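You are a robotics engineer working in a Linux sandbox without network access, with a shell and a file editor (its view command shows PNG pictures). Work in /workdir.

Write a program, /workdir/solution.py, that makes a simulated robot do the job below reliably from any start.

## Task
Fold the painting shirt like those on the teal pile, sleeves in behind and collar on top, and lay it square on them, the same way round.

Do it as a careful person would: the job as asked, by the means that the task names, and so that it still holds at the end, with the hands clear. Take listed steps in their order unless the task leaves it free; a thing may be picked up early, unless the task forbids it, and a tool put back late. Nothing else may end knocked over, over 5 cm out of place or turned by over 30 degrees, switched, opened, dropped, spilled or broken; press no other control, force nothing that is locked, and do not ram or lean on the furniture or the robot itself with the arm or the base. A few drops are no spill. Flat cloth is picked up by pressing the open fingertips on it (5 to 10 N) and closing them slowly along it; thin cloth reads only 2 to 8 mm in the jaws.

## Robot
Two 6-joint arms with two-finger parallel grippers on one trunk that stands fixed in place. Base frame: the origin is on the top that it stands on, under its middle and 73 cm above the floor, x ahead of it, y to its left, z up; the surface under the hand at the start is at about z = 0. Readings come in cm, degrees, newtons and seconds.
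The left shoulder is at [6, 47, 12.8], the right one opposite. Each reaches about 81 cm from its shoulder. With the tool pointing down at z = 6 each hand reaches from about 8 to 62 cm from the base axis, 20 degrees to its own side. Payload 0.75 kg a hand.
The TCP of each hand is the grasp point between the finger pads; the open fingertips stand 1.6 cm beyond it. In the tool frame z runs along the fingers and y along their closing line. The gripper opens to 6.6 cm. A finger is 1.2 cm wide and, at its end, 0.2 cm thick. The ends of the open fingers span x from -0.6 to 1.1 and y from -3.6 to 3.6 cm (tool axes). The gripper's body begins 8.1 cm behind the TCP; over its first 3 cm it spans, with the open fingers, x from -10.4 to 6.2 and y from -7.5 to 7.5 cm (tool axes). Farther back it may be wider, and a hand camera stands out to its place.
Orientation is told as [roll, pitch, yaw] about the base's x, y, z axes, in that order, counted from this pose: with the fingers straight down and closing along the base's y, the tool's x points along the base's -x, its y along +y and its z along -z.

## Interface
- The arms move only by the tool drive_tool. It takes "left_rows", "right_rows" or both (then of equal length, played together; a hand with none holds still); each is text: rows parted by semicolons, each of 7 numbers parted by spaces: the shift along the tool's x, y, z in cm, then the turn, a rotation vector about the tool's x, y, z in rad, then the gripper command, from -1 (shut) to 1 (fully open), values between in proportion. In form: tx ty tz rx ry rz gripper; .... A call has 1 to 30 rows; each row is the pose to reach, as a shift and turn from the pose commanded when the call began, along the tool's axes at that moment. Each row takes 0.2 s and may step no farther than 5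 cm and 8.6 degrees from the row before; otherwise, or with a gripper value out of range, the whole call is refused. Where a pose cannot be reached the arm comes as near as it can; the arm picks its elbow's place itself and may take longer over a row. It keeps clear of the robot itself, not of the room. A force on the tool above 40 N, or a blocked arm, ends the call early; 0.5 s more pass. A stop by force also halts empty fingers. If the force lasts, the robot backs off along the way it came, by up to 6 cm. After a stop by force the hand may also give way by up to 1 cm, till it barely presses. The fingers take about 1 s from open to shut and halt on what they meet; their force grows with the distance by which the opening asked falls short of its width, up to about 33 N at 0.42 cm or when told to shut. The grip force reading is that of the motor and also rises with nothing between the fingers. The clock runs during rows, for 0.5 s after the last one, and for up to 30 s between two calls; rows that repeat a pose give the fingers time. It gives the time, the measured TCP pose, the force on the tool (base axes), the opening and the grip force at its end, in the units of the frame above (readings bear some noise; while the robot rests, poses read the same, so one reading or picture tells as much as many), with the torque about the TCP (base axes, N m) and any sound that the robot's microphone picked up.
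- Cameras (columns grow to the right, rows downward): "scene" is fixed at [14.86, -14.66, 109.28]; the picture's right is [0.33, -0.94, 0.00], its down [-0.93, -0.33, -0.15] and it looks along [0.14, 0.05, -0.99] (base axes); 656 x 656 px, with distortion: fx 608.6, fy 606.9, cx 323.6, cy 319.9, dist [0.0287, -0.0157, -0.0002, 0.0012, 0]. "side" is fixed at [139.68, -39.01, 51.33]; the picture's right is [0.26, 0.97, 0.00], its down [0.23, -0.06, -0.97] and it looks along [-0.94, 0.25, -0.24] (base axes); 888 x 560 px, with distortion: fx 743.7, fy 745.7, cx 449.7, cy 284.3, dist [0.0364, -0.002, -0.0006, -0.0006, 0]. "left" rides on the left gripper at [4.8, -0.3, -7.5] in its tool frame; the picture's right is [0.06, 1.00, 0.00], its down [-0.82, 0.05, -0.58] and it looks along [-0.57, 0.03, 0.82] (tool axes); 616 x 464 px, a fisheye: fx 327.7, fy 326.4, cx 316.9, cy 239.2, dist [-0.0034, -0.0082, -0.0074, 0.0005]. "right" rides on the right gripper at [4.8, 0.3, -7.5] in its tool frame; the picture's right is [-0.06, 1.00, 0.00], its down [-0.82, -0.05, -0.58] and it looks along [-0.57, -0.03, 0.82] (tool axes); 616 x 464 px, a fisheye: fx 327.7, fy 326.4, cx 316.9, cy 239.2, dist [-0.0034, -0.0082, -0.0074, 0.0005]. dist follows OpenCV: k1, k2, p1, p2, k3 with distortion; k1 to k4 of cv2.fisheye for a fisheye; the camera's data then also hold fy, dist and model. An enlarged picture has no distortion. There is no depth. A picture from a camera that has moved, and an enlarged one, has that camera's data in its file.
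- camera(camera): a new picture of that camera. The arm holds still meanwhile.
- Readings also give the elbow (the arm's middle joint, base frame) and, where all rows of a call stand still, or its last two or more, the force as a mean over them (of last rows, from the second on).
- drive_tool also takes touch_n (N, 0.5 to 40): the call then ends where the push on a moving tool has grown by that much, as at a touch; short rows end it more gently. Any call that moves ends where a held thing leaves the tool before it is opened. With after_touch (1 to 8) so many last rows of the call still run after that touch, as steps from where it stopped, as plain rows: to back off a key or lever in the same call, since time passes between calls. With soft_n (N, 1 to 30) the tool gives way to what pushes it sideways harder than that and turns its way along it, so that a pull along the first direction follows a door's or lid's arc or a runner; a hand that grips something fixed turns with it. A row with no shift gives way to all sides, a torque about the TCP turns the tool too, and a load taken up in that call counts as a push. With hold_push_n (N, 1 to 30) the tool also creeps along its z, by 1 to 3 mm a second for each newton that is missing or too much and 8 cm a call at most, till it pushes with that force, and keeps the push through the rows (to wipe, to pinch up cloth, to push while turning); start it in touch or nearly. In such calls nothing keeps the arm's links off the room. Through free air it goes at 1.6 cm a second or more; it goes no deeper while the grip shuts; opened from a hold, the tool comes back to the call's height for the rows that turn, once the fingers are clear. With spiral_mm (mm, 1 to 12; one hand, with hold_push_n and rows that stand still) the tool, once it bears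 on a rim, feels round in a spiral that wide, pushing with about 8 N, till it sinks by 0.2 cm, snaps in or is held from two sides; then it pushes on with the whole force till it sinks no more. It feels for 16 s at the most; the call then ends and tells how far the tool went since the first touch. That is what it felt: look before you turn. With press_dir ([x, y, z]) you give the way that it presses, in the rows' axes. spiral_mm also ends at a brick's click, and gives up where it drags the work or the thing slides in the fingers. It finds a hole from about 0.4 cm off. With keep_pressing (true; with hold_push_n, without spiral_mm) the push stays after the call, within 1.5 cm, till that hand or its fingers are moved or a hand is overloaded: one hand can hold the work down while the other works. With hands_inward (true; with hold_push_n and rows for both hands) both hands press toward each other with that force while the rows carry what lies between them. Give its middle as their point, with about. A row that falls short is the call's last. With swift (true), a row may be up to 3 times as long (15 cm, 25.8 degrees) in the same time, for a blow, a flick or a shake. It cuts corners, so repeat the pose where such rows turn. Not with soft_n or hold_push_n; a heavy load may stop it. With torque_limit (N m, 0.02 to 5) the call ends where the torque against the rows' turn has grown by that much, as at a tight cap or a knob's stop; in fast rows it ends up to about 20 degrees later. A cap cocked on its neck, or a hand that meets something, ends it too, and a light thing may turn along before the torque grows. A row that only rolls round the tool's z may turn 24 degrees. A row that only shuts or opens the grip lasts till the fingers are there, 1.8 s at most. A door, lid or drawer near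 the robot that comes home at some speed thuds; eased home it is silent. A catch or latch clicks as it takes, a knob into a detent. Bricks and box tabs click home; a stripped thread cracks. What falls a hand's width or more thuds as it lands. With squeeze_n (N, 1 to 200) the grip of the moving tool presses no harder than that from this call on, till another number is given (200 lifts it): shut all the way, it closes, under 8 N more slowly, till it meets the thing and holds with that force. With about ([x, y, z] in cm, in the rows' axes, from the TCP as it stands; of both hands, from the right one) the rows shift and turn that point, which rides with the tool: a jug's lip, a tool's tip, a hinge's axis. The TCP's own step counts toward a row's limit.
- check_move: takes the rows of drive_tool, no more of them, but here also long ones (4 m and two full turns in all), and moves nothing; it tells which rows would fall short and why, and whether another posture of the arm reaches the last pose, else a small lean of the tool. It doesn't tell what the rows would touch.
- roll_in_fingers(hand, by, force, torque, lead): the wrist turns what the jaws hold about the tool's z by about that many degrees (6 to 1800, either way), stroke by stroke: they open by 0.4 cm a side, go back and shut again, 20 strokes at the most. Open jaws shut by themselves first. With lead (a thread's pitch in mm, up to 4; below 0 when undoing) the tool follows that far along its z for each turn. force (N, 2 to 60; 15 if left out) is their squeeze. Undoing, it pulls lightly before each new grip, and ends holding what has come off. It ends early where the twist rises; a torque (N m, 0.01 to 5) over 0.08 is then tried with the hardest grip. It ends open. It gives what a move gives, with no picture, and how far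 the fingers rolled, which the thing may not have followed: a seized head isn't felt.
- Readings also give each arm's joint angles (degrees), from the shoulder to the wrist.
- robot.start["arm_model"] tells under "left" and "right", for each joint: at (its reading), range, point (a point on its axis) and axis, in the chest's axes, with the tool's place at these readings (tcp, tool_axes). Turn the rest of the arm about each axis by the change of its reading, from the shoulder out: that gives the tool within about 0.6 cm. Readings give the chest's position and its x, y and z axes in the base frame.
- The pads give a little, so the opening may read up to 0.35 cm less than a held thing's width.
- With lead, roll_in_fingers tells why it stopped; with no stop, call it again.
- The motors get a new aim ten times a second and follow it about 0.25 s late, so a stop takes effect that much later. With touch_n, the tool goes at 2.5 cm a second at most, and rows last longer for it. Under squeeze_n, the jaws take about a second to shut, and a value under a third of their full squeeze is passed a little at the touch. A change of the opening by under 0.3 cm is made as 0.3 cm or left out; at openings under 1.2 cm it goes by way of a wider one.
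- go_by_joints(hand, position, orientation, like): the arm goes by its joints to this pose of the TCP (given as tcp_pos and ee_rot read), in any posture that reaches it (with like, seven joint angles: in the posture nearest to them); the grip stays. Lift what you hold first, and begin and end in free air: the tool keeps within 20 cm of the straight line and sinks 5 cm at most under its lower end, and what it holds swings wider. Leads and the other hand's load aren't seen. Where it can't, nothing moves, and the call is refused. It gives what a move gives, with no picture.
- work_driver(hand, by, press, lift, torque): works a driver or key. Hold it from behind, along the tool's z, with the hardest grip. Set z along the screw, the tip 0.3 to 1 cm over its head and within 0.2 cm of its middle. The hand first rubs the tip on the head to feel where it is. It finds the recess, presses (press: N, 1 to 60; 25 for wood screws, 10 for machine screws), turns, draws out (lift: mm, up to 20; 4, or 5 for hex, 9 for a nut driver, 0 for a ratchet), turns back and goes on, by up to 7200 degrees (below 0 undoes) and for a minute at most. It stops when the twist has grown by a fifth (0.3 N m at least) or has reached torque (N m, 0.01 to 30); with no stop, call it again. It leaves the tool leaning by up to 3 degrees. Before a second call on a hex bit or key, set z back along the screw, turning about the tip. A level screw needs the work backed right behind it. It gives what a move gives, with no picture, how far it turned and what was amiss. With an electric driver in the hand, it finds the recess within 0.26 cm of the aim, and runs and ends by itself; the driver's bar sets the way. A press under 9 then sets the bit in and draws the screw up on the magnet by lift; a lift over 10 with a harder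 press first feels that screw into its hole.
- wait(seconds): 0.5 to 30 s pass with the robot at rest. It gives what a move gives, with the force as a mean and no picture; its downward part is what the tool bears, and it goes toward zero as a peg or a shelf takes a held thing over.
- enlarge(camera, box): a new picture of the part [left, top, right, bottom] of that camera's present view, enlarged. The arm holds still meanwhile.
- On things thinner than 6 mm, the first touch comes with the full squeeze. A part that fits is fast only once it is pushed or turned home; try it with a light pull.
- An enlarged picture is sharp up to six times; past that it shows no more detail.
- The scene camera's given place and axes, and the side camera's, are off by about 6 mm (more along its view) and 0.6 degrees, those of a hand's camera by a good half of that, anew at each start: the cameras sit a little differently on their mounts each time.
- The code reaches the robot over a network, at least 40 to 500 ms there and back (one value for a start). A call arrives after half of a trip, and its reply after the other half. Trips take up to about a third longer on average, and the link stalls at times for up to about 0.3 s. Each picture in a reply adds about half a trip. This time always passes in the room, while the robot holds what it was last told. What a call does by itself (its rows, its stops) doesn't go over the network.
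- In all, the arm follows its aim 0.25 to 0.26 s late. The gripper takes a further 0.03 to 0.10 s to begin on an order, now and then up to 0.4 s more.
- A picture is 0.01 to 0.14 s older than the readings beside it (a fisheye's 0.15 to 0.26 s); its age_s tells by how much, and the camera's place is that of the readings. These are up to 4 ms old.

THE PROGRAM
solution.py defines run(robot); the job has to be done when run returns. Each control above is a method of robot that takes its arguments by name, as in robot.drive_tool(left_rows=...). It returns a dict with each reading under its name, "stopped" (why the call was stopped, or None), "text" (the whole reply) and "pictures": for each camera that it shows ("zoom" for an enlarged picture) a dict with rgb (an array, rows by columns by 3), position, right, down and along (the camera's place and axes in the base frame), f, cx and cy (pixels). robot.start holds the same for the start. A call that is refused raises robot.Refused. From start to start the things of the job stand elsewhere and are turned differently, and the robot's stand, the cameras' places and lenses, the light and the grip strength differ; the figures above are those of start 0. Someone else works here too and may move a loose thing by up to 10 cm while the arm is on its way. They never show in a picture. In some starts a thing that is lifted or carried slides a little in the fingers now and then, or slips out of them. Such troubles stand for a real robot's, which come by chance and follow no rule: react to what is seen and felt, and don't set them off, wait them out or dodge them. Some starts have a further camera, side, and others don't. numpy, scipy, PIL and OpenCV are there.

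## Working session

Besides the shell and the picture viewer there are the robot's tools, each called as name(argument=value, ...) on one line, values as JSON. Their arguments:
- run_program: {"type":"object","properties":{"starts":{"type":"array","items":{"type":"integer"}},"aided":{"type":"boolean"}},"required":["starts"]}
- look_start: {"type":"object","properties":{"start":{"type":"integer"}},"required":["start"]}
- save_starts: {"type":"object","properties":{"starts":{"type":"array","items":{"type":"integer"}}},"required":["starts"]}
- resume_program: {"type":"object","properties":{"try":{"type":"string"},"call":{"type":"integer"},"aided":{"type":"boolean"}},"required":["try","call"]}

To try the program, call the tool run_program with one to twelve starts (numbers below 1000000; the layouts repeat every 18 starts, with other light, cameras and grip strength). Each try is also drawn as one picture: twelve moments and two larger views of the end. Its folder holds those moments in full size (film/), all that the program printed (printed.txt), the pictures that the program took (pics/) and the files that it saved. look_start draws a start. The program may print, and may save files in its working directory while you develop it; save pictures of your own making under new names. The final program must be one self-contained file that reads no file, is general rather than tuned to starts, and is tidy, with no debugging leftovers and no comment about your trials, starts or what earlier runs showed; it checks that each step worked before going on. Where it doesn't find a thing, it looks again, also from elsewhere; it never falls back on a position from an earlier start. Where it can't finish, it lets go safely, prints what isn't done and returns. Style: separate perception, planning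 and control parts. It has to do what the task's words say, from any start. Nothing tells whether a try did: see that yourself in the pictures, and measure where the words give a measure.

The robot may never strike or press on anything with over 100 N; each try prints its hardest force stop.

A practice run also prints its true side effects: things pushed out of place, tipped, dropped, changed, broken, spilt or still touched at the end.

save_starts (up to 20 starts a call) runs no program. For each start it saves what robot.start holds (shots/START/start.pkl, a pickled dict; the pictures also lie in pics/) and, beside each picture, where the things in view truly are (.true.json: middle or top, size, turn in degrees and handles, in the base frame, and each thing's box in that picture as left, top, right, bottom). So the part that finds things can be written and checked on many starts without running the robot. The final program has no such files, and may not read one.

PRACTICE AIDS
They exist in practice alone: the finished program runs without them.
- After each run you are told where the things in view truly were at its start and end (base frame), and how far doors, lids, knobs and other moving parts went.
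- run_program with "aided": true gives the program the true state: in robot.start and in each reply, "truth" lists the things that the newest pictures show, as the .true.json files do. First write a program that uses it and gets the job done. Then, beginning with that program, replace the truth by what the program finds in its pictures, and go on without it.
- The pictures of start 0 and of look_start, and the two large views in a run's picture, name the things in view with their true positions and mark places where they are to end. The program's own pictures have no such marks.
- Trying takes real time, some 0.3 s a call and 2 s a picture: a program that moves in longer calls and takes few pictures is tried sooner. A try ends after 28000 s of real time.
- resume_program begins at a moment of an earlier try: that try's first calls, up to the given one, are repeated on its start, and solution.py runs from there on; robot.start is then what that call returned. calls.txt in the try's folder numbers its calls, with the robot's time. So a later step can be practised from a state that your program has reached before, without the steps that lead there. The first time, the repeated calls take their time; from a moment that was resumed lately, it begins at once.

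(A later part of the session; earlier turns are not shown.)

```bash
cd /workdir; cat dev/s3_control.py; cat dev/dbg.py
```

```text
# ---------------------------------------------------------------------------
# Control: arm geometry
# ---------------------------------------------------------------------------

SHOULDER = {hand: np.array([6.0, 47.0 * SIDE[hand], 12.8]) for hand in HANDS}
TOOL_DOWN = np.diag([-1.0, 1.0, -1.0])
WRIST_TO_TCP = 20.0
WRIST_REACH = 57.0
WRIST_ROLL = 163.0
FINGERTIP = 1.6
FULL_OPENING = 6.6
ARM_LENGTH = 60.6
COLUMN_CLEARANCE = 19.0
MAST_CLEARANCE = 14.0
LONGEST_ROW = 4.9
PARKED = {"left": (29.0, 56.0, 31.0), "right": (30.0, -48.0, 28.0)}
EXTRA_LEANS = np.array([(x, y) for x in range(-90, 91, 2) for y in range(-90, 91, 2) if np.hypot(x, y) <= 90], float)


@dataclass
class Pose:
    position: np.ndarray
    axes: np.ndarray

    def shifted(self, shift):
        return Pose(self.position + np.asarray(shift, float), self.axes)

    def toward(self, other, share):
        turn = Rotation.from_matrix(self.axes.T @ other.axes).as_rotvec()
        return Pose(self.position + share * (other.position - self.position),
                    self.axes @ turn_matrix(share * turn))

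    def angle_to(self, other):
        return np.degrees(Rotation.from_matrix(self.axes.T @ other.axes).magnitude())

    @property
    def tip(self):
        return self.position + FINGERTIP * self.axes[:, 2]

    @property
    def yaw(self):
        """The turn about the vertical that remains once the lean is taken out."""
        upright = Rotation.align_vectors([[0, 0, -1.0]], [self.axes[:, 2]])[0].as_matrix() @ self.axes
        return bearing(-upright[:2, 0])

    @property
    def lean(self):
        return np.degrees(np.arccos(np.clip(-self.axes[2, 2], -1.0, 1.0))) * unit(self.axes[:2, 2])


def outward(hand, point):
    return unit(np.asarray(point, float)[:2] - SHOULDER[hand][:2])


def tool_pose(tip, yaw, lean=(0.0, 0.0)):
    """The pose with the fingertips at tip, closing across yaw, and pointing lean degrees off straight down."""
    axes = turn_matrix(np.radians([lean[1], -lean[0], 0.0])) @ turn_matrix([0, 0, np.radians(yaw)]) @ TOOL_DOWN
    return Pose(np.asarray(tip, float) - FINGERTIP * axes[:, 2], axes)


def pointing(leans):
    """The direction of the fingers for each lean."""
    angle = np.radians(np.linalg.norm(leans, axis=-1, keepdims=True))
    return np.concatenate([np.radians(leans) * np.sinc(angle / np.pi), -np.cos(angle)], axis=-1)


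def within_reach(hand, tip, fingers, spare=0.0):
    """For each finger direction, whether the wrist is neither too far out, too near the robot nor bent too far."""
    wrist = np.asarray(tip, float) - (WRIST_TO_TCP + FINGERTIP) * fingers
    arm = wrist - SHOULDER[hand]
    length, span = np.linalg.norm(arm, axis=1), np.linalg.norm(arm[:, :2], axis=1)
    aside = SIDE[hand] * wrist[:, 1]
    clear = wrist[:, 0] > 17.8 - 0.25 * aside
    slope = np.arctan2(span, arm[:, 2]) + np.arccos(np.minimum(length / ARM_LENGTH, 1.0))
    bend = np.sin(slope) * np.sum(arm[:, :2] * fingers[:, :2], axis=1) / span + np.cos(slope) * fingers[:, 2]
    body = (np.asarray(tip, float) - 11.0 * fingers)[:, :2]
    clear &= np.linalg.norm(body - SHOULDER[hand][:2], axis=1) > COLUMN_CLEARANCE
    clear &= np.linalg.norm(body, axis=1) > MAST_CLEARANCE
    return clear & (length > 16.0) & (length < WRIST_REACH - spare) & (bend > np.cos(np.radians(118.0)))


def leaning_pose(hand, tip, yaw, lean=(0.0, 0.0), level=False):
    """tool_pose with the least further lean that the arm needs, or None; level keeps the fingertips equally high."""
    way = bearing(outward(hand, tip))
    yaw = way + np.clip(yaw - way if abs(yaw - way) < 215.0 else wrapped(yaw - way), -WRIST_ROLL, WRIST_ROLL)
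    leans = np.asarray(lean, float) + EXTRA_LEANS
    cost = np.linalg.norm(EXTRA_LEANS, axis=1)
    if level:
        askew = np.abs(leans @ direction(yaw + 90.0))
        cost = np.where((askew < 12.0) & (np.linalg.norm(leans, axis=1) < 52.0), cost + 6.0 * askew, np.inf)
    cost[~within_reach(hand, tip, pointing(leans))] = np.inf
    best = np.argmin(cost)
    return tool_pose(tip, yaw, leans[best]) if np.isfinite(cost[best]) else None


def hand_pose(hand, tip, yaw, lean=(0.0, 0.0), level=False):
    pose = leaning_pose(hand, tip, yaw, lean, level)
    if pose is None:
        raise Setback(f"the {hand} hand can't reach {np.round(tip, 1)}")
    return pose


def arm_joints(hand, pose):
    """How far the shoulder and the elbow are bent, and how far out the wrist is."""
    arm = pose.position - WRIST_TO_TCP * pose.axes[:, 2] - SHOULDER[hand]
    half, span = np.arccos(min(np.linalg.norm(arm) / ARM_LENGTH, 1.0)), np.linalg.norm(arm[:2])
    return np.degrees([np.arctan2(span, arm[2]) - half, 2.0 * half]), span


@dataclass(frozen=True)
class Slack:
    """Friction holds the shoulder and the elbow back while they lift, so the command has to lead the hand."""
    lifting: tuple = (0.0, 0.0)
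    lead: tuple = (0.0, 0.0, 0.0)

    def after(self, hand, last, pose):
        (bends, span), radial = arm_joints(hand, pose), at_height(outward(hand, pose.position), 0.0)
        lifting = np.clip(self.lifting + (arm_joints(hand, last)[0] - bends) / 0.8, 0.0, 1.0)
        lags = np.radians([0.0156 * span - 0.6, -0.15] + lifting * [0.0414 * span + 0.6, 1.1])
        elbow = SHOULDER[hand] + ARM_LENGTH / 2 * np.dot(direction(bends[0]), [[0.0, 0.0, 1.0], radial])
        change = np.cross(np.cross(radial, [0.0, 0.0, 1.0]), lags @ (pose.position - [SHOULDER[hand], elbow])) - self.lead
        room = max(LONGEST_ROW - np.linalg.norm(pose.position - last.position), 0.0)
        return Slack(lifting, self.lead + unit(change) * min(np.linalg.norm(change), room))


def jaw_yaw(hand, point, closing, near=None):
    """The yaw, nearest to near or to the arm's own direction, at which the jaws close along the given line."""
    near = bearing(outward(hand, point)) if near is None else near
    return near + wrapped(bearing(closing) + 90.0 - near, 180.0)


# ---------------------------------------------------------------------------
# Control: motion
# ---------------------------------------------------------------------------

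class Arms:
    """Moves the hands along paths given in the base frame."""

    ROWS_PER_CALL = 30
    TURN_PER_ROW = 8.0
    LOOK_HEIGHT = 4.5
    PINCH_VARIANTS = ((0.0, 0.0), (6.0, 1.0), (-3.0, 2.0))

    def __init__(self, robot):
        self.robot = robot
        self.reading = robot.start if "time" in robot.start else robot.wait(seconds=0.5)
        self.offset = {hand: np.zeros(3) for hand in HANDS}
        self.aim = {hand: self.pose(hand) for hand in HANDS}
        self.slack = {hand: Slack() for hand in HANDS}
        self.jaws = {hand: self.opening(hand) if self.opening(hand) > 1.5 else 0.0 for hand in HANDS}

    def pose(self, hand):
        turn = Rotation.from_euler("xyz", self.reading[f"{hand}_ee_rot"], degrees=True)
        return Pose(self.reading[f"{hand}_tcp_pos"] - self.offset[hand], turn.as_matrix() @ TOOL_DOWN)

    def register(self, hand, shift):
        """Notes by how much this hand's readings are off from the top view, where it now works."""
        self.aim[hand] = self.aim[hand].shifted(self.offset[hand] - at_height(shift, 0.0))
        self.offset[hand] = at_height(shift, 0.0)

    def reachable(self, hand, pose):
        """The pose itself, or the same fingertips with the lean that the arm needs."""
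        tip = pose.tip + self.offset[hand]
        if within_reach(hand, tip, pose.axes[None, :, 2], spare=-1.5)[0]:
            return pose
        leaning = leaning_pose(hand, tip, pose.yaw, pose.lean)
        return pose if leaning is None else leaning.shifted(-self.offset[hand])

    def opening(self, hand):
        return self.reading[f"{hand}_opening"]

    def order(self, control, **arguments):
        try:
            self.reading = control(**arguments)
        except self.robot.Refused as refusal:
            raise Setback(str(refusal)) from refusal

    def drive(self, steps, push=None, **options):
        """One call with a list of (pose, jaw opening) for each hand; returns how many of the rows were run.

        With push, the hands press straight down with that force meanwhile.
        """
        rows, slacks = {}, {}
        if push is not None:
            down = unit(sum(self.aim[hand].axes.T @ [0.0, 0.0, -1.0] for hand in steps))
            options.update(hold_push_n=push, press_dir=down.tolist())
        for hand, sequence in steps.items():
            last, slack = self.aim[hand], self.slack[hand]
            start, numbers, slacks[hand] = last.shifted(slack.lead), [], []
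            for pose, jaws in sequence:
                slack, last = slack if "hold_push_n" in options else slack.after(hand, last, pose), pose
                slacks[hand].append(slack)
                numbers.append((*start.axes.T @ (pose.position + slack.lead - start.position),
                                *Rotation.from_matrix(start.axes.T @ pose.axes).as_rotvec(),
                                2.0 * jaws / FULL_OPENING - 1.0))
            rows[f"{hand}_rows"] = "; ".join(" ".join(f"{value:.4f}" for value in row) for row in numbers)
        self.order(self.robot.drive_tool, **rows, **options)
        short = re.search(r"(\w+) hand out of reach.*?row (\d+)", self.reading["text"])
        done = int(short[2]) if short else len(next(iter(steps.values())))
        for hand, sequence in steps.items():
            (self.aim[hand], self.jaws[hand]), self.slack[hand] = sequence[done - 1], slacks[hand][done - 1]
            if self.reading["stopped"] or (short and short[1] == hand):
                self.aim[hand], self.slack[hand] = self.pose(hand), Slack()
        return done

    def subdivided(self, stops, step):
        """The stops, each a pose for every hand, with as many more between them as rows of that length need."""
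        last, rows = self.aim, []
        for stop in stops:
            count = int(np.ceil(max(max(np.linalg.norm(pose.position - last[hand].position) / step,
                                        last[hand].angle_to(pose) / self.TURN_PER_ROW, 1.0)
                                    for hand, pose in stop.items()) - 1e-6))
            rows += [{hand: last[hand].toward(pose, (k + 1) / count) for hand, pose in stop.items()}
                     for k in range(count)]
            last = stop
        return rows

    def follow(self, paths, step=4.0, jaws=None, **options):
        """Runs through equally long lists of poses, one list a hand, at about step cm a row."""
        stops = self.subdivided([dict(zip(paths, poses)) for poses in zip(*paths.values())], step)
        stops = [{hand: self.reachable(hand, pose) for hand, pose in stop.items()} for stop in stops]
        shortfalls = 0
        while stops:
            stops = self.subdivided(stops, min(step + 1.5, LONGEST_ROW))
            rows = stops[:self.ROWS_PER_CALL]
            done = self.drive({hand: [(row[hand], self.jaws[hand] if jaws is None else jaws) for row in rows]
                               for hand in paths}, **options)
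            if done < len(rows):
                shortfalls += 4 if "other arm" in self.reading["text"] else 1
            if self.reading["stopped"] or shortfalls > 6:
                raise Setback(self.reading["stopped"] or "the way is out of reach")
            stops = stops[done:]

    def move(self, poses, **options):
        self.follow({hand: [pose] for hand, pose in poses.items()}, **options)

    def set_jaws(self, hands, opening, rows=1, **options):
        self.drive({hand: [(self.aim[hand], self.jaws[hand] + (opening - self.jaws[hand]) * (k + 1) / rows)
                           for k in range(rows)] for hand in hands}, **options)

    def settle(self, poses):
        """Takes out what the soft joints leave of the way, sideways; returns the poses to ask for."""
        return {hand: pose.shifted(0.8 * (pose.position - self.pose(hand).position) * [1, 1, 0])
                for hand, pose in poses.items()}

    def arrive(self, paths, **options):
        """Follows the paths and then makes up for what the hands have fallen short by."""
        self.follow(paths, **options)
        self.move(self.settle({hand: path[-1] for hand, path in paths.items()}))

    def carry(self, paths, **options):
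        """Takes cloth along the paths; if a hand loses it, both go back the way they came."""
        paths = {hand: [self.aim[hand]] + path for hand, path in paths.items()}
        try:
            self.arrive({hand: path[1:] for hand, path in paths.items()}, **options)
            self.check_grips(paths)
        except Setback as setback:
            passed = np.argmin(sum(np.linalg.norm([pose.position - self.aim[hand].position for pose in path], axis=1)
                                   for hand, path in paths.items()))
            self.follow({hand: path[passed:0:-1] + [path[0].shifted([0, 0, 1.0])] for hand, path in paths.items()},
                        **options)
            raise Missed(str(setback)) from setback

    def take_hold(self, hand, pinch, push=8.0):
        """Presses the open fingertips on the cloth and shuts them along it; returns where they took hold."""
        sweep = at_height(-pinch.out * pinch.opening / 2, 0.0)
        self.drive({hand: [(self.aim[hand], pinch.opening)] * 8}, push)
        grip = Pose(self.pose(hand).position + sweep, pinch.pose.axes)
        done = self.drive({hand: [(self.aim[hand].shifted(share * sweep), pinch.opening * (1 - share))
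                                  for share in (0.25, 0.5, 0.75, 1.0)]}, push)
        if done < 4 or self.reading["stopped"]:
            self.set_jaws([hand], 0.0, 2)
        else:
            self.aim[hand] = self.aim[hand].shifted([0, 0, self.pose(hand).position[2] - self.aim[hand].position[2]])
        return grip

    def pinch(self, pinches, least):
        """Takes hold with each hand, anew tilted and farther in while the jaws hold less than that much cloth."""
        grips = {}
        for variant in self.PINCH_VARIANTS:
            rest = {hand: pinch.varied(*variant) for hand, pinch in pinches.items() if hand not in grips}
            poses = {hand: pinch.pose for hand, pinch in rest.items()}
            self.move({hand: pose.shifted([0, 0, 3.0]) for hand, pose in poses.items()}, step=1.5,
                      jaws=max(pinch.opening for pinch in rest.values()))
            self.move({hand: pose.shifted([0, 0, 1.8]) for hand, pose in self.settle(poses).items()}, step=1.5)
            for hand, pinch in rest.items():
                grip = self.take_hold(hand, pinch)
                if self.holds(hand) and self.opening(hand) > least:
                    grips[hand] = grip
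                else:
                    self.drive({hand: [(self.aim[hand].shifted(at_height(pinch.out * opening / 2, 0.3)), opening)
                                       for opening in (1.5, 3.0)]})
            if len(grips) == len(pinches):
                return grips
        raise Missed("the jaws took too little cloth")

    def slide(self, paths, jaws=1.5, push=4.0):
< truncated lines 298-299 >
... 1.2, jaws)
        self.set_jaws(paths, jaws, 6, hold_push_n=push)
        self.drive({hand: [(pose.shifted([0, 0, 1.2]), jaws) for pose in path[1:]] for hand, path in paths.items()},
                   hold_push_n=push)
        self.move({hand: self.aim[hand].shifted([0, 0, 8.0]) for hand in paths}, step=2.5)

    def stroke(self, paths, jaws=5.0, push=1.5):
        """Draws the fingertips lightly over the cloth along the paths."""
        self.hover({hand: path[0] for hand, path in paths.items()}, 1.2, jaws)
        self.drive({hand: [(self.aim[hand], jaws)] * 6 for hand in paths}, push)
        self.drive({hand: [(pose.shifted([0, 0, 1.2]), jaws) for pose in path[1:]] for hand, path in paths.items()}, push)
        self.move({hand: self.aim[hand].shifted([0, 0, 8.0]) for hand in paths}, step=2.5)

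    def sweep(self, hand, path):
        """Takes the open fingertips along the path at the height of the table, which they feel for at its start."""
        self.hover({hand: path[0]}, 1.0)
        self.drive({hand: [(self.aim[hand], FULL_OPENING)] * 9}, 3.0)
        height = self.pose(hand).tip[2]
        if height > 2.0:
            raise Perched("the fingertips have come down on something")
        self.move({hand: path[0].shifted([0, 0, 11.0])})
        if height > -0.5:
            path = [pose.shifted([0, 0, height - pose.tip[2]]) for pose in path]
        self.hover({hand: path[0]}, 0.0)
        self.follow({hand: path[1:]}, step=1.2)
        self.move({hand: path[-1].shifted([0, 0, 13.0])})

    def holds(self, hand):
        return self.jaws[hand] == 0.0 and 0.07 < self.opening(hand) < 2.0

    def check_grips(self, hands):
        for hand in hands:
            if not self.holds(hand):
                raise Setback(f"the cloth has slipped out of the {hand} hand")

    def release(self, strokes, opening=2.2, rise=8.0):
        """Opens the jaws, strokes the pinched edge flat along the given shifts and lifts the hands."""
        self.set_jaws(strokes, opening, 2)
        self.follow({hand: [hand_pose(hand, self.aim[hand].tip + at_height(stroke, up), self.aim[hand].yaw,
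                                      self.aim[hand].lean) for up in (0.3, rise)]
                     for hand, stroke in strokes.items()}, step=2.0)

    def release_edge(self, hands, out):
        """Opens the jaws outward, so that the cloth stays where the inner fingertips have it, and lifts the hands."""
        self.drive({hand: [(self.aim[hand].shifted(at_height(out * opening / 2, 0.0)), opening)
                           for opening in (1.5, 3.0)] for hand in hands})
        self.follow({hand: [self.aim[hand].shifted(at_height(1.5 * out, up)) for up in (0.5, 9.0)] for hand in hands},
                    step=2.0)

    def go_by_joints(self, hand, pose):
        """Goes through free air, which also makes the commanded pose a known one again."""
        turn = Rotation.from_matrix(pose.axes @ TOOL_DOWN).as_euler("xyz", degrees=True)
        way = bearing(outward(hand, pose.position))
        posture = [-SIDE[hand] * way, 0.0, 0.0, 90.0, 0.0, 70.0, SIDE[hand] * wrapped(pose.yaw - way)]
        self.order(self.robot.go_by_joints, hand=hand, position=pose.position.tolist(), orientation=turn.tolist(),
                   like=[float(angle) for angle in posture])
        self.aim[hand], self.slack[hand] = self.pose(hand) if self.reading["stopped"] else pose, Slack()

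    def go(self, hand, pose):
        """Goes by the joints; where the robot finds no way, it first edges nearer in a straight line."""
        self.register(hand, (0.0, 0.0))
        for _ in range(3):
            try:
                self.go_by_joints(hand, pose)
                break
            except Setback:
                self.move({hand: self.aim[hand].shifted(0.35 * (pose.tip - self.aim[hand].tip) + [0.0, 0.0, 3.0])})
        else:
            self.go_by_joints(hand, pose)
        if self.reading["stopped"]:
            raise Setback(self.reading["stopped"])

    def hover(self, poses, height, jaws=FULL_OPENING):
        """Brings the hands over the poses, well apart at first, and down to that height above them."""
        middle = np.mean([pose.tip for pose in poses.values()], axis=0)
        for hand, pose in sorted(poses.items(), key=lambda item: item[1].tip[0]):
            aside = np.clip(13.0 - np.linalg.norm(pose.tip - middle), 0.0, 6.0) * (len(poses) - 1) * SIDE[hand]
            self.go(hand, hand_pose(hand, pose.tip + [0.0, aside, 14.0], pose.yaw, pose.lean))
        self.follow({hand: [pose.shifted([0, 0, height + 5.0]), pose.shifted([0, 0, height])]
                     for hand, pose in poses.items()}, step=3.0, jaws=jaws)

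    def park(self, hands=HANDS):
        """Takes the hands out of the way; first the one that is farther out, as the other would run into it."""
        for hand in sorted(hands, key=lambda hand: -self.aim[hand].position[0]):
            pose = hand_pose(hand, PARKED[hand], 0.0)
            if np.linalg.norm(self.aim[hand].position - pose.position) > 0.1:
                self.go(hand, pose)
# ---- dev only
import time, json, traceback, pickle
_LIMIT=3500; _T0 = time.time(); _S={'n':0,'im':None,'cams':[],'truth':{}}
def LOG(*a):
    with open('log.txt','a') as f: f.write(' '.join(map(str,a))+'\n')
def F(v,n=1): return str(np.round(np.asarray(v,float),n).tolist()).replace(' ','')
def FD(d): return ' '.join('%s %.2f'%kv for kv in d.items())
def PL(p): return 'None' if p is None else F([*p.origin,p.heading])
def after(owner,name,fn,before=None):
    g=globals(); f=g[name] if owner is None else getattr(owner,name)
    def w(*a,**k):
        if before: before(*a,**k)
        r=f(*a,**k); fn(r,*a,**k); return r
    if owner is None: g[name]=w
    else: setattr(owner,name,w)
def _drive(t,self,steps,push=None,**o):
    LOG('    drive #%d t%.1f n%d'%(_S['n'],self.reading['time'],len(next(iter(steps.values())))),o.get('hold_push_n',push or ''),*['%s tip%s err%s F%s o%.2f'%(h[0],F(self.pose(h).tip),F(self.pose(h).position-s[-1][0].position),F(self.reading[h+'_contact_force'],0),self.opening(h)) for h,s in steps.items()],self.reading['stopped'] and (self.reading['stopped']+' '.join(F(self.reading[h+'_joint angles'],0) for h in HANDS)) or '',*[l for l in self.reading['text'].splitlines() if 'out of reach' in l])
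after(Arms,'drive',_drive)
after(Arms,'go_by_joints',lambda r,s,h,p: s.reading['stopped'] and LOG('  GO stopped',h,F(p.tip),s.reading['stopped']))
def _ortho(cam,z):
    px=project(cam,lifted(GRID,z)); im=cv2.remap(np.ascontiguousarray(cam['rgb'][...,::-1]),px[...,0].astype('f4'),px[...,1].astype('f4'),cv2.INTER_LINEAR); im[~in_picture(cam,px)]=0; return im
_of=TopView.of.__func__
def _of2(cls,cam,z):
    im=_ortho(cam,z)
    if cam.get('model')=='fisheye': g=_S['im'].sum(2)==0; _S['im'][g]=im[g]
    else: _S['im']=im; _S['name']='v%03d_%s.png'%(_S['n'],_S.get('step','')); _S['marks']=[]
    _save(); return _of(cls,cam,z)
TopView.of=classmethod(_of2)
def _save():
    im=cv2.resize(_S['im'],None,fx=2,fy=2)
    for P,c in _S['marks']:
        q=((np.atleast_2d(P)-CORNER)/CELL*2+0.5)[:,::-1].round().astype(np.int32)
        cv2.polylines(im,[q],False,c,1) if len(q)>1 else cv2.circle(im,tuple(int(v) for v in q[0]),2,c,-1)
    cv2.imwrite(_S['name'],im[::-1,::-1])
def MARK(P,c=(0,0,255)):
    if _S['im'] is not None: _S['marks'].append((np.asarray(P,float),c)); _save()
def RECT(p,h,c=(0,0,255)): MARK(p.points(h*np.array([[1,1],[1,-1],[-1,-1],[-1,1],[1,1]])),c)
def TP(): return [F([*t['centre'][:2],t['yaw']-90]) for k,t in sorted(_S['truth'].items()) if 'folded' in k]
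def TS():
    t=_S['truth'].get('teal painting shirt'); return '' if not t else 'true mid%s corners%s neck%s top%s open%s'%(F(t['centre']),F(t['own_corners']),F(t['neck']),t['top_z'],t['lies_open'])
after(None,'mounting_error',lambda r,c: LOG('calib 1',F(r,2)))
after(None,'matched',lambda r,c,v,z: LOG('  wrist shift',F(r['position']-c['position']),'turn %.1f'%np.degrees(np.arccos(min(1,np.dot(unit(r['along']),unit(c['along'])))))))
after(Eyes,'stack',lambda r,*a,**k: (LOG('stack',PL(r),'true',TP()),r and RECT(r,PILE_HALF)))
after(Eyes,'shirt',lambda r,*a,**k: LOG('look #%d area %.0f'%(_S['n'],area(r[1])),TS()))
after(None,'find_neckline',lambda r,*a,**k: LOG('neck',PL(r.place),'%.2f'%r.misfit))
def _shift(r,cam,mask,around,z):
    LOG('  shift',F(r,2)); st=np.arange(7,-7,-0.07); near=np.stack(np.meshgrid(st,st,indexing='ij'),-1); px=project(cam,lifted(around+near,z))
    im=cv2.remap(np.ascontiguousarray(cam['rgb'][...,::-1]),px[...,0].astype('f4'),px[...,1].astype('f4'),cv2.INTER_LINEAR); im[~in_picture(cam,px)]//=2
    for d,c in ((0*r,(255,0,0)),(r,(0,0,255))):
        m=(sample(mask,around+near-d)>0.5).astype('u1'); im[cv2.dilate(m,np.ones((2,2),'u1'))>m]=c
    cv2.imwrite('w%03d_%s.png'%(_S['n'],_S.get('step','')),im)
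after(None,'edge_shift',_shift)
after(None,'open_faults',lambda r,v,s: LOG('OPEN',FD(r)))
after(None,'fit_shirt',lambda r,v,m,h,f=(): (LOG('FIT',PL(r.place),'cuffs',F([r.cuff(1),r.cuff(-1)])),MARK(r.place.points(WHOLE_SHIRT),(0,200,255))))
def _edges(s): return ' '.join(F([s.side(d,a) for a in (5,10,16,22,28,34,40)]) for d in (1,-1))
after(None,'side_fold_faults',lambda r,s,d: LOG('SIDE',FD(r),_edges(s)))
after(None,'strip_faults',lambda r,s: (LOG('STRIP',PL(s.place),FD(r),_edges(s)),MARK(s.place.points([(0,0),(42.9,0)]))))
after(None,'fit_packet',lambda p,v,m: p and (LOG('PACKET',PL(p.place),F(2*p.half),'flower',F(p.place.local(p.flower.origin)),FD(p.faults)),RECT(p.place,p.half,(255,0,255))))
after(Arms,'sweep',lambda *a,**k: None,lambda s,h,p: LOG('  table',h,'?',F(p[0].tip),F(p[0].lean,0)))
after(Stacker,'push',lambda r,s,*a: LOG('askew',FD(s.askew),'room %.1f'%room(s.bench.pile)))
after(Push,'path',lambda r,p,*a: LOG('AIM',p.pusher()[0][0],'w%d l%.0f t%.0f'%(wrapped(p.way-p.slant),p.length,p.turn),PL(p.place())))
after(None,'pile_moved',lambda r,v,p: r and LOG('PILE MOVED?'))
after(None,'find_spread',lambda r,*a: r and LOG('SPREAD',PL(r.place)))
after(None,'shoulder_pinches',lambda r,n,re: LOG('REACHES',re[1],re[-1]))
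after(Folder,'held_place',lambda r,s,g,f: LOG('HELD',PL(r),'goal',PL(g),TS()))
_print=print
def print(*a): LOG('PRINT',*a); _print(*a)
after(None,'plan_pushes',lambda r,*a,**k: LOG('pushes',r and ' | '.join('%s w%d s%d l%.0f t%.0f c%.1f ->%s'%(p.pusher()[0][0]+str(int(p.pusher()[1][0]+(p.pusher()[1][1]>5))),wrapped(p.way-p.slant),p.slant,p.length,p.turn,p.contact,PL(p.place())) for p in r)))
after(Arms,'take_hold',lambda g,s,h,p,**k: LOG('  pinched','%s%s want%s lean%s o%.2f'%(h[0],F(g.tip),F(p.spot),F(p.pose.lean,0),s.opening(h))))
after(None,'fit_box',lambda r,m,g: (LOG('box',PL(r.place),F(2*r.half),'out %.1f'%r.sticking_out,TP()),RECT(r.place,r.half)))
after(Arms,'pinch',lambda *a,**k: None,lambda s,p,*a,**k: [MARK([q.spot,q.spot+q.out*q.opening],(255,0,0)) for q in p.values()])
def _step(C,n):
    def b(s,*a,**k): _S['step']=n; LOG('==',n,'#%d t%.0f real %.0f'%(_S['n'],s.arms.reading['time'],time.time()-_T0))
    after(C,n,lambda *a,**k: None,b)
for _c,_ns in ((Bench,'let_go tow'),(Spreader,'run seek_collar reposition lay_out turn_round'),(Folder,'fold_side fold_in_half'),(Stacker,'turn_packet dock_pile lay_on_pile')):
    for _n in _ns.split(): _step(_c,_n)
def _mv(n):
    def b(s,*a,**k): _S['step']=n if _S.get('step')!='fold_side' else 'fold_side'; LOG('--',n,'#%d t%.0f'%(_S['n'],s.reading['time']))
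    after(Arms,n,lambda *a,**k: None,b)
_mv('slide'); _mv('stroke')
after(None,'half_fold_paths',lambda r,s,g,d: LOG('DRAWN %.1f len %.1f'%(d,s.length()),TS()))
after(None,'remedies',lambda r,s: LOG('remedies',r,s.reaches))
after(None,'followed',lambda r,p,v,pile: r and (LOG('ONPILE',F([*pile.local(r.place.origin),wrapped(r.place.heading-pile.heading)]),REL(),TP()),RECT(r.place,r.half,(255,0,255)),RECT(pile,PILE_HALF)))
def REL():
    t=_S['truth'].get('teal painting shirt'); p=_S['truth'].get('folded teal shirtTrue')
    if not t or not p: return ''
    P=Place(np.array(p['centre'][:2]),p['yaw']-90); L=lambda q: F(P.local(np.array(q)[...,:2]))
    return 'REL mid%s hem%s cuffs%s neck%s top%s'%(L(t['centre']),L(t['own_corners'][:2]),L(t['own_corners'][2:]),L(t['neck']),t['top_z'])+' CORN'+L(t['corners'])
def _above(s,name):
    s.arms.park(); h='left' if s.pile.origin[1]>8 else 'right'; s.arms.go(h,viewing_pose(h,s.pile.origin)); s.arms.set_jaws([h],6.6); c=s.eyes.picture(h); s.arms.park(); 'side' in s.eyes.robot.start['pictures'] and s.eyes.picture('side')
    _S['im']=_ortho(c,6.0); _S['name']='v%03d_%s.png'%(_S['n'],name); _S['marks']=[]; _save(); LOG(name,REL())
def _ret(s):
    if s.home is not None: _S['step']='return_pile'; LOG('== return_pile #%d real %.0f'%(_S['n'],time.time()-_T0))
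    if s.on_pile: _above(s.bench,'laid')
after(Stacker,'return_pile',lambda r,s: s.on_pile and LOG('FINAL',REL(),PL(s.bench.pile),'home',PL(s.home)),_ret)
class Spy:
    def __init__(s,r): s._r=r; s.start=r.start; s.Refused=r.Refused
    def __getattr__(s,k):
        f=getattr(s._r,k)
        def g(**kw):
            if time.time()-_T0>_LIMIT: raise KeyboardInterrupt
            try: r=f(**kw)
            except s.Refused as e: LOG('REFUSED',k,kw.get('hand'),F(kw.get('position',0)),e); raise
            _S['n']+=1
            for t in r.get('truth') or []: _S['truth'][t['name']+(str(t['centre'][2]>2) if 'folded' in t['name'] else '')]=t
            return r
        return g
_run=run
def run(robot):
    robot=Spy(robot)
    try: experiment(robot) if 'experiment' in globals() else _run(robot)
    except BaseException as e:
        LOG(traceback.format_exc()); print('EXC',repr(e)[:200])
    LOG('END #%d real %.0f'%(_S['n'],time.time()-_T0))
_FP={0: [14.86, -14.66, 109.28], 1: [-0.96, -0.22, 110.61], 2: [11.9, 16.52, 116.32], 3: [-7.65, 8.43, 136.4], 4: [-2.18, 5.75, 107.18], 5: [-3.74, 10.3, 106.59], 6: [16.48, 12.44, 114.14], 7: [8.49, 17.46, 88.36], 8: [-5.85, 14.39, 105.68], 9: [-8.29, -11.41, 103.61], 10: [-0.38, 0.68, 113.34], 11: [6.02, 8.12, 89.16], 12: [-3.02, 6.51, 105.41], 13: [-4.51, 3.42, 109.61], 14: [-7.17, 11.01, 144.82], 15: [6.53, 20.49, 88.11], 16: [-4.22, 19.62, 105.92], 17: [14.99, -0.91, 113.63], 18: [-6.52, -11.62, 109.51], 19: [5.85, 1.25, 111.35], 20: [-6.79, 11.32, 109.6], 21: [12.23, -2.82, 108.97], 22: [-3.24, 24.18, 90.94], 23: [-9.41, -8.35, 102.65], 24: [-1.09, 4.05, 108.2], 25: [10.16, -11.18, 109.63], 26: [-13.09, 15.18, 106.98], 27: [-0.36, 12.17, 104.15], 28: [11.0, 1.35, 116.41], 29: [2.25, 9.89, 87.77], 30: [-12.63, 5.23, 141.08], 31: [1.98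, 4.24, 103.42], 32: [4.19, 2.8, 107.59], 33: [-10.32, -9.83, 101.18], 34: [6.39, 25.15, 106.98], 35: [-7.84, -8.87, 115.68], 36: [6.52, -0.04, 107.82], 37: [-0.8, -4.09, 104.1]}
def START(robot):
    p=np.array(robot.start['pictures']['scene']['position'])
    k=min(_FP,key=lambda k:np.linalg.norm(p-_FP[k])); return k if np.linalg.norm(p-_FP[k])<0.02 else -1
after(None,'flower_miss',lambda r,v,e: LOG('MISS',F(r),F([c for c,_ in find_flowers(v)],2),TP(),REL()))
```

```bash
cd /workdir; ls; ls runs 2>/dev/null | tail -3; cat dev/lg.sh; cat dev/b.py
```

```text
__pycache__
dev
dev_050
dev_052
dev_055
dev_057
dev_058
dev_062
dev_063
dev_064
pics
runs
shots
solution.py
start0
064_start76
064_start77
064_start78
#!/bin/bash
# lg.sh RUN from-pattern starts...
r=$1; p=$2; shift; shift
for s in "$@"; do echo "### $s"; sed -n "/$p/,\$p" /workdir/runs/${r}_start$s/log.txt | grep -v "drive #\|calib\|wrist shift\|^look\|^  File\|^    \|^Traceback\|^$" | sed 's/ real [0-9]*//' | cut -c1-${W:-170}; done
"""b.py RUN pattern [index] [box]: montage of one top view per start of a batch -> dev/m1.png"""
import sys,glob,cv2,numpy as np,os,re
run,pat=sys.argv[1],sys.argv[2]; idx=int(sys.argv[3]) if len(sys.argv)>3 else -1
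x0,x1,y0,y1=[float(v) for v in os.environ.get('B','0,58,-34,42').split(',')]; k=float(os.environ.get('S',0.62)); C=int(os.environ.get('C',4))
only=os.environ.get('ONLY'); ims=[]
for d in sorted(glob.glob('/workdir/runs/%s_start*'%run),key=lambda d:int(re.findall(r'start(\d+)',d)[0])):
    s=re.findall(r'start(\d+)',d)[0]
    if only and s not in only.split(','): continue
    f=sorted(glob.glob(d+'/v*%s*.png'%pat))
    try: fs=f if idx==99 else [f[idx]]
    except IndexError: continue
    for f in fs:
        im=cv2.imread(f); H,W=im.shape[:2]
        im=im[int(H-(x1+8)*8):int(H-(x0+8)*8),int(W-(y1+50)*8):int(W-(y0+50)*8)]; im=cv2.resize(im,None,fx=k,fy=k,interpolation=cv2.INTER_AREA)
        cv2.putText(im,s+' '+os.path.basename(f)[:-4],(3,14),0,0.45,(255,255,255),2); cv2.putText(im,s+' '+os.path.basename(f)[:-4],(3,14),0,0.45,(0,0,0),1); ims.append(im)
while len(ims)%C: ims.append(0*ims[0])
cv2.imwrite('/workdir/dev/m1.png',np.vstack([np.hstack(ims[i:i+C]) for i in range(0,len(ims),C)]))
```

```bash
cd /workdir; W=200 dev/lg.sh 064 "== run" 65 | grep -v "shift\|^neck\|^SPREAD" | head -120; ONLY=65 B=0,58,-34,34 S=0.5 C=6 python3 dev/b.py 064 "" 99
```

```text
### 65
== run #4 t4
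== seek_collar #5 t4
  pinched r[25.5,9.0,0.5] want[25.4,8.8] lean[12.0,2.0] o0.29
REACHES 7.5 17.0
== lay_out #21 t30
  pinched l[32.1,11.2,0.1] want[32.0,11.4] lean[6.0,-23.0] o0.36
  pinched r[32.5,-4.1,0.6] want[32.4,-4.3] lean[14.0,15.0] o0.49
FIT [4.6,-2.9,5.0] cuffs [[10.9,16.9],[16.9,-18.6]]
OPEN body 5.73 sleeves 0.82 collar 3.21 wrinkles 2.96 beyond 0.00
remedies [] {1: np.float64(17.0), -1: np.float64(15.5)}
REACHES 17.0 15.5
== lay_out #44 t79
  pinched l[9.5,7.2,1.1] want[9.5,7.3] lean[-16.0,-42.0] o0.31
  pinched r[10.8,-11.3,0.6] want[10.7,-11.6] lean[-14.0,10.0] o0.31
FIT [5.4,-3.8,3.5] cuffs [[5.5,14.7],[8.1,-18.5]]
OPEN body 0.52 sleeves 1.05 collar 1.41 wrinkles 0.69 beyond 0.00
remedies ['left', 'brush', 'collar'] {1: np.float64(15.5), -1: np.float64(17.0)}
-- slide #67 t126
FIT [6.0,-9.5,2.4] cuffs [[5.0,14.5],[8.3,-18.0]]
OPEN body 0.24 sleeves 1.07 collar 1.34 wrinkles 0.28 beyond 0.00
remedies ['left', 'brush', 'collar'] {1: np.float64(16.0), -1: np.float64(17.0)}
-- stroke #80 t148
FIT [5.8,-18.3,12.1] cuffs [[16.8,22.5],[8.6,-18.7]]
OPEN body 1.92 sleeves 0.63 collar 1.62 wrinkles 3.44 beyond 0.03
REACHES 17.0 17.0
== lay_out #97 t178
  pinched l[11.6,-7.9,1.0] want[11.3,-7.5] lean[-28.0,-43.0] o0.26
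  pinched r[12.6,-26.4,0.3] want[12.5,-26.5] lean[-2.0,3.0] o0.34
FIT [4.9,-0.4,-1.0] cuffs [[14.5,21.4],[8.1,-19.2]]
OPEN body 0.07 sleeves 0.58 collar 0.39 wrinkles 1.09 beyond 0.00
remedies [] {1: np.float64(17.0), -1: np.float64(17.0)}
REACHES 17.0 17.0
== lay_out #120 t229
  pinched l[10.3,9.7,0.4] want[10.3,10.0] lean[-14.0,-27.0] o0.26
  pinched r[10.4,-10.1,0.8] want[10.4,-10.5] lean[-12.0,29.0] o0.26
FIT [5.8,-2.2,1.8] cuffs [[14.8,19.2],[8.3,-19.3]]
OPEN body 0.10 sleeves 0.58 collar 0.59 wrinkles 1.41 beyond 0.00
remedies [] {1: np.float64(16.5), -1: np.float64(17.0)}
REACHES 16.5 17.0
== lay_out #143 t274
  pinched l[10.6,7.6,0.6] want[10.7,8.5] lean[-12.0,-32.0] o0.36
  pinched r[11.7,-12.5,0.8] want[11.6,-12.8] lean[-8.0,28.0] o0.34
FIT [5.0,-1.9,2.4] cuffs [[16.2,19.5],[11.0,-19.1]]
OPEN body 0.45 sleeves 0.59 collar 0.51 wrinkles 1.97 beyond 0.00
remedies [] {1: np.float64(17.0), -1: np.float64(17.0)}
REACHES 17.0 17.0
== lay_out #166 t320
  pinched l[10.3,8.4,0.9] want[10.2,8.7] lean[-12.0,-37.0] o0.26
  pinched r[11.0,-12.1,0.8] want[11.0,-12.3] lean[-10.0,29.0] o0.31
FIT [5.6,-3.5,2.1] cuffs [[15.0,20.1],[9.2,-18.3]]
OPEN body 0.00 sleeves 0.67 collar 2.02 wrinkles 2.26 beyond 0.00
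remedies [] {1: np.float64(17.0), -1: np.float64(17.0)}
REACHES 17.0 17.0
== lay_out #189 t368
  pinched l[10.6,6.2,1.3] want[10.6,6.4] lean[-12.0,-46.0] o0.29
  pinched r[11.5,-14.9,0.8] want[11.5,-15.3] lean[-8.0,30.0] o0.34
FIT [5.6,-2.4,1.8] cuffs [[8.2,17.6],[10.0,-19.2]]
OPEN body 0.01 sleeves 0.75 collar 2.06 wrinkles 0.52 beyond 0.00
remedies ['collar'] {1: np.float64(17.0), -1: np.float64(17.0)}
-- slide #212 t415
FIT [13.2,-2.7,3.6] cuffs [[8.4,17.9],[9.8,-18.9]]
OPEN body 0.09 sleeves 0.72 collar 1.57 wrinkles 1.29 beyond 0.00
remedies [] {1: np.float64(17.0), -1: np.float64(17.0)}
REACHES 17.0 17.0
== lay_out #225 t436
  pinched l[18.3,7.6,0.0] want[18.2,7.8] lean[-4.0,-10.0] o0.31
  pinched r[19.7,-12.7,0.6] want[19.6,-12.9] lean[-4.0,18.0] o0.34
FIT [6.1,-1.9,-0.3] cuffs [[11.1,18.7],[10.3,-19.2]]
OPEN body 0.12 sleeves 0.64 collar 1.94 wrinkles 1.13 beyond 0.00
remedies [] {1: np.float64(17.0), -1: np.float64(17.0)}
REACHES 17.0 17.0
== lay_out #248 t482
  pinched l[11.4,7.2,0.8] want[11.4,7.5] lean[-10.0,-36.0] o0.36
  pinched r[11.5,-13.7,0.8] want[11.5,-14.1] lean[-8.0,28.0] o0.31
FIT [5.9,-2.7,3.7] cuffs [[7.4,17.0],[10.2,-19.2]]
OPEN body 0.32 sleeves 0.81 collar 2.66 wrinkles 1.04 beyond 0.00
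remedies [] {1: np.float64(17.0), -1: np.float64(17.0)}
REACHES 17.0 17.0
== lay_out #271 t533
  pinched l[10.5,6.8,1.5] want[10.4,7.2] lean[-12.0,-49.0] o0.23
  pinched r[12.1,-14.6,0.7] want[12.0,-14.9] lean[-6.0,21.0] o0.29
FIT [5.2,-2.4,0.9] cuffs [[9.9,17.3],[11.6,-19.1]]
OPEN body 0.43 sleeves 0.78 collar 2.14 wrinkles 0.20 beyond 0.00
remedies ['collar'] {1: np.float64(17.0), -1: np.float64(17.0)}
-- slide #294 t578
FIT [12.4,-3.3,4.4] cuffs [[11.7,18.4],[11.1,-19.8]]
OPEN body 0.48 sleeves 0.66 collar 1.29 wrinkles 3.10 beyond 0.00
remedies [] {1: np.float64(17.0), -1: np.float64(17.0)}
REACHES 17.0 17.0
== lay_out #307 t600
  pinched l[18.4,7.8,-0.0] want[18.3,8.2] lean[-6.0,-11.0] o0.23
  pinched r[18.2,-12.0,0.5] want[18.1,-12.3] lean[-4.0,13.0] o0.29
FIT [5.5,-3.0,4.0] cuffs [[9.4,18.3],[13.8,-19.3]]
OPEN body 0.05 sleeves 0.67 collar 1.61 wrinkles 0.89 beyond 0.00
remedies ['collar'] {1: np.float64(17.0), -1: np.float64(16.5)}
-- slide #330 t654
FIT [13.4,-2.9,5.9] cuffs [[9.8,18.4],[13.3,-19.4]]
OPEN body 0.18 sleeves 0.67 collar 1.97 wrinkles 2.69 beyond 0.00
remedies [] {1: np.float64(17.0), -1: np.float64(17.0)}
REACHES 17.0 17.0
== lay_out #343 t676
  pinched l[18.4,7.5,0.0] want[18.3,7.7] lean[-4.0,-11.0] o0.29
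  pinched r[19.7,-12.9,0.5] want[19.7,-13.2] lean[-4.0,13.0] o0.26
FIT [5.6,-1.8,0.9] cuffs [[11.0,16.9],[11.7,-19.3]]
OPEN body 0.38 sleeves 0.83 collar 1.25 wrinkles 1.98 beyond 0.00
remedies [] {1: np.float64(17.0), -1: np.float64(17.0)}
REACHES 17.0 17.0
== lay_out #366 t720
  pinched l[11.5,8.1,0.4] want[11.6,8.4] lean[-12.0,-29.0] o0.29
  pinched r[11.0,-12.4,0.7] want[10.9,-12.7] lean[-10.0,33.0] o0.26
FIT [5.6,-3.6,3.5] cuffs [[7.3,15.9],[12.9,-19.2]]
OPEN body 0.11 sleeves 0.93 collar 0.80 wrinkles 1.00 beyond 0.00
== fold_side #389 t766
FIT [5.6,-3.7,3.6] cuffs [[7.3,15.9],[12.8,-19.2]]
-- slide #394 t772
FIT [4.8,-10.0,2.0] cuffs [[11.1,19.9],[12.5,-18.9]]
  pinched l[15.5,7.9,0.0] want[15.5,8.0] lean[-2.0,0.0] o0.39
  pinched r[45.5,6.0,0.8] want[45.4,5.8] lean[28.0,16.0] o0.29
FIT [6.9,-4.3,0.8] cuffs [[9.2,17.4],[20.8,-15.7]]
```

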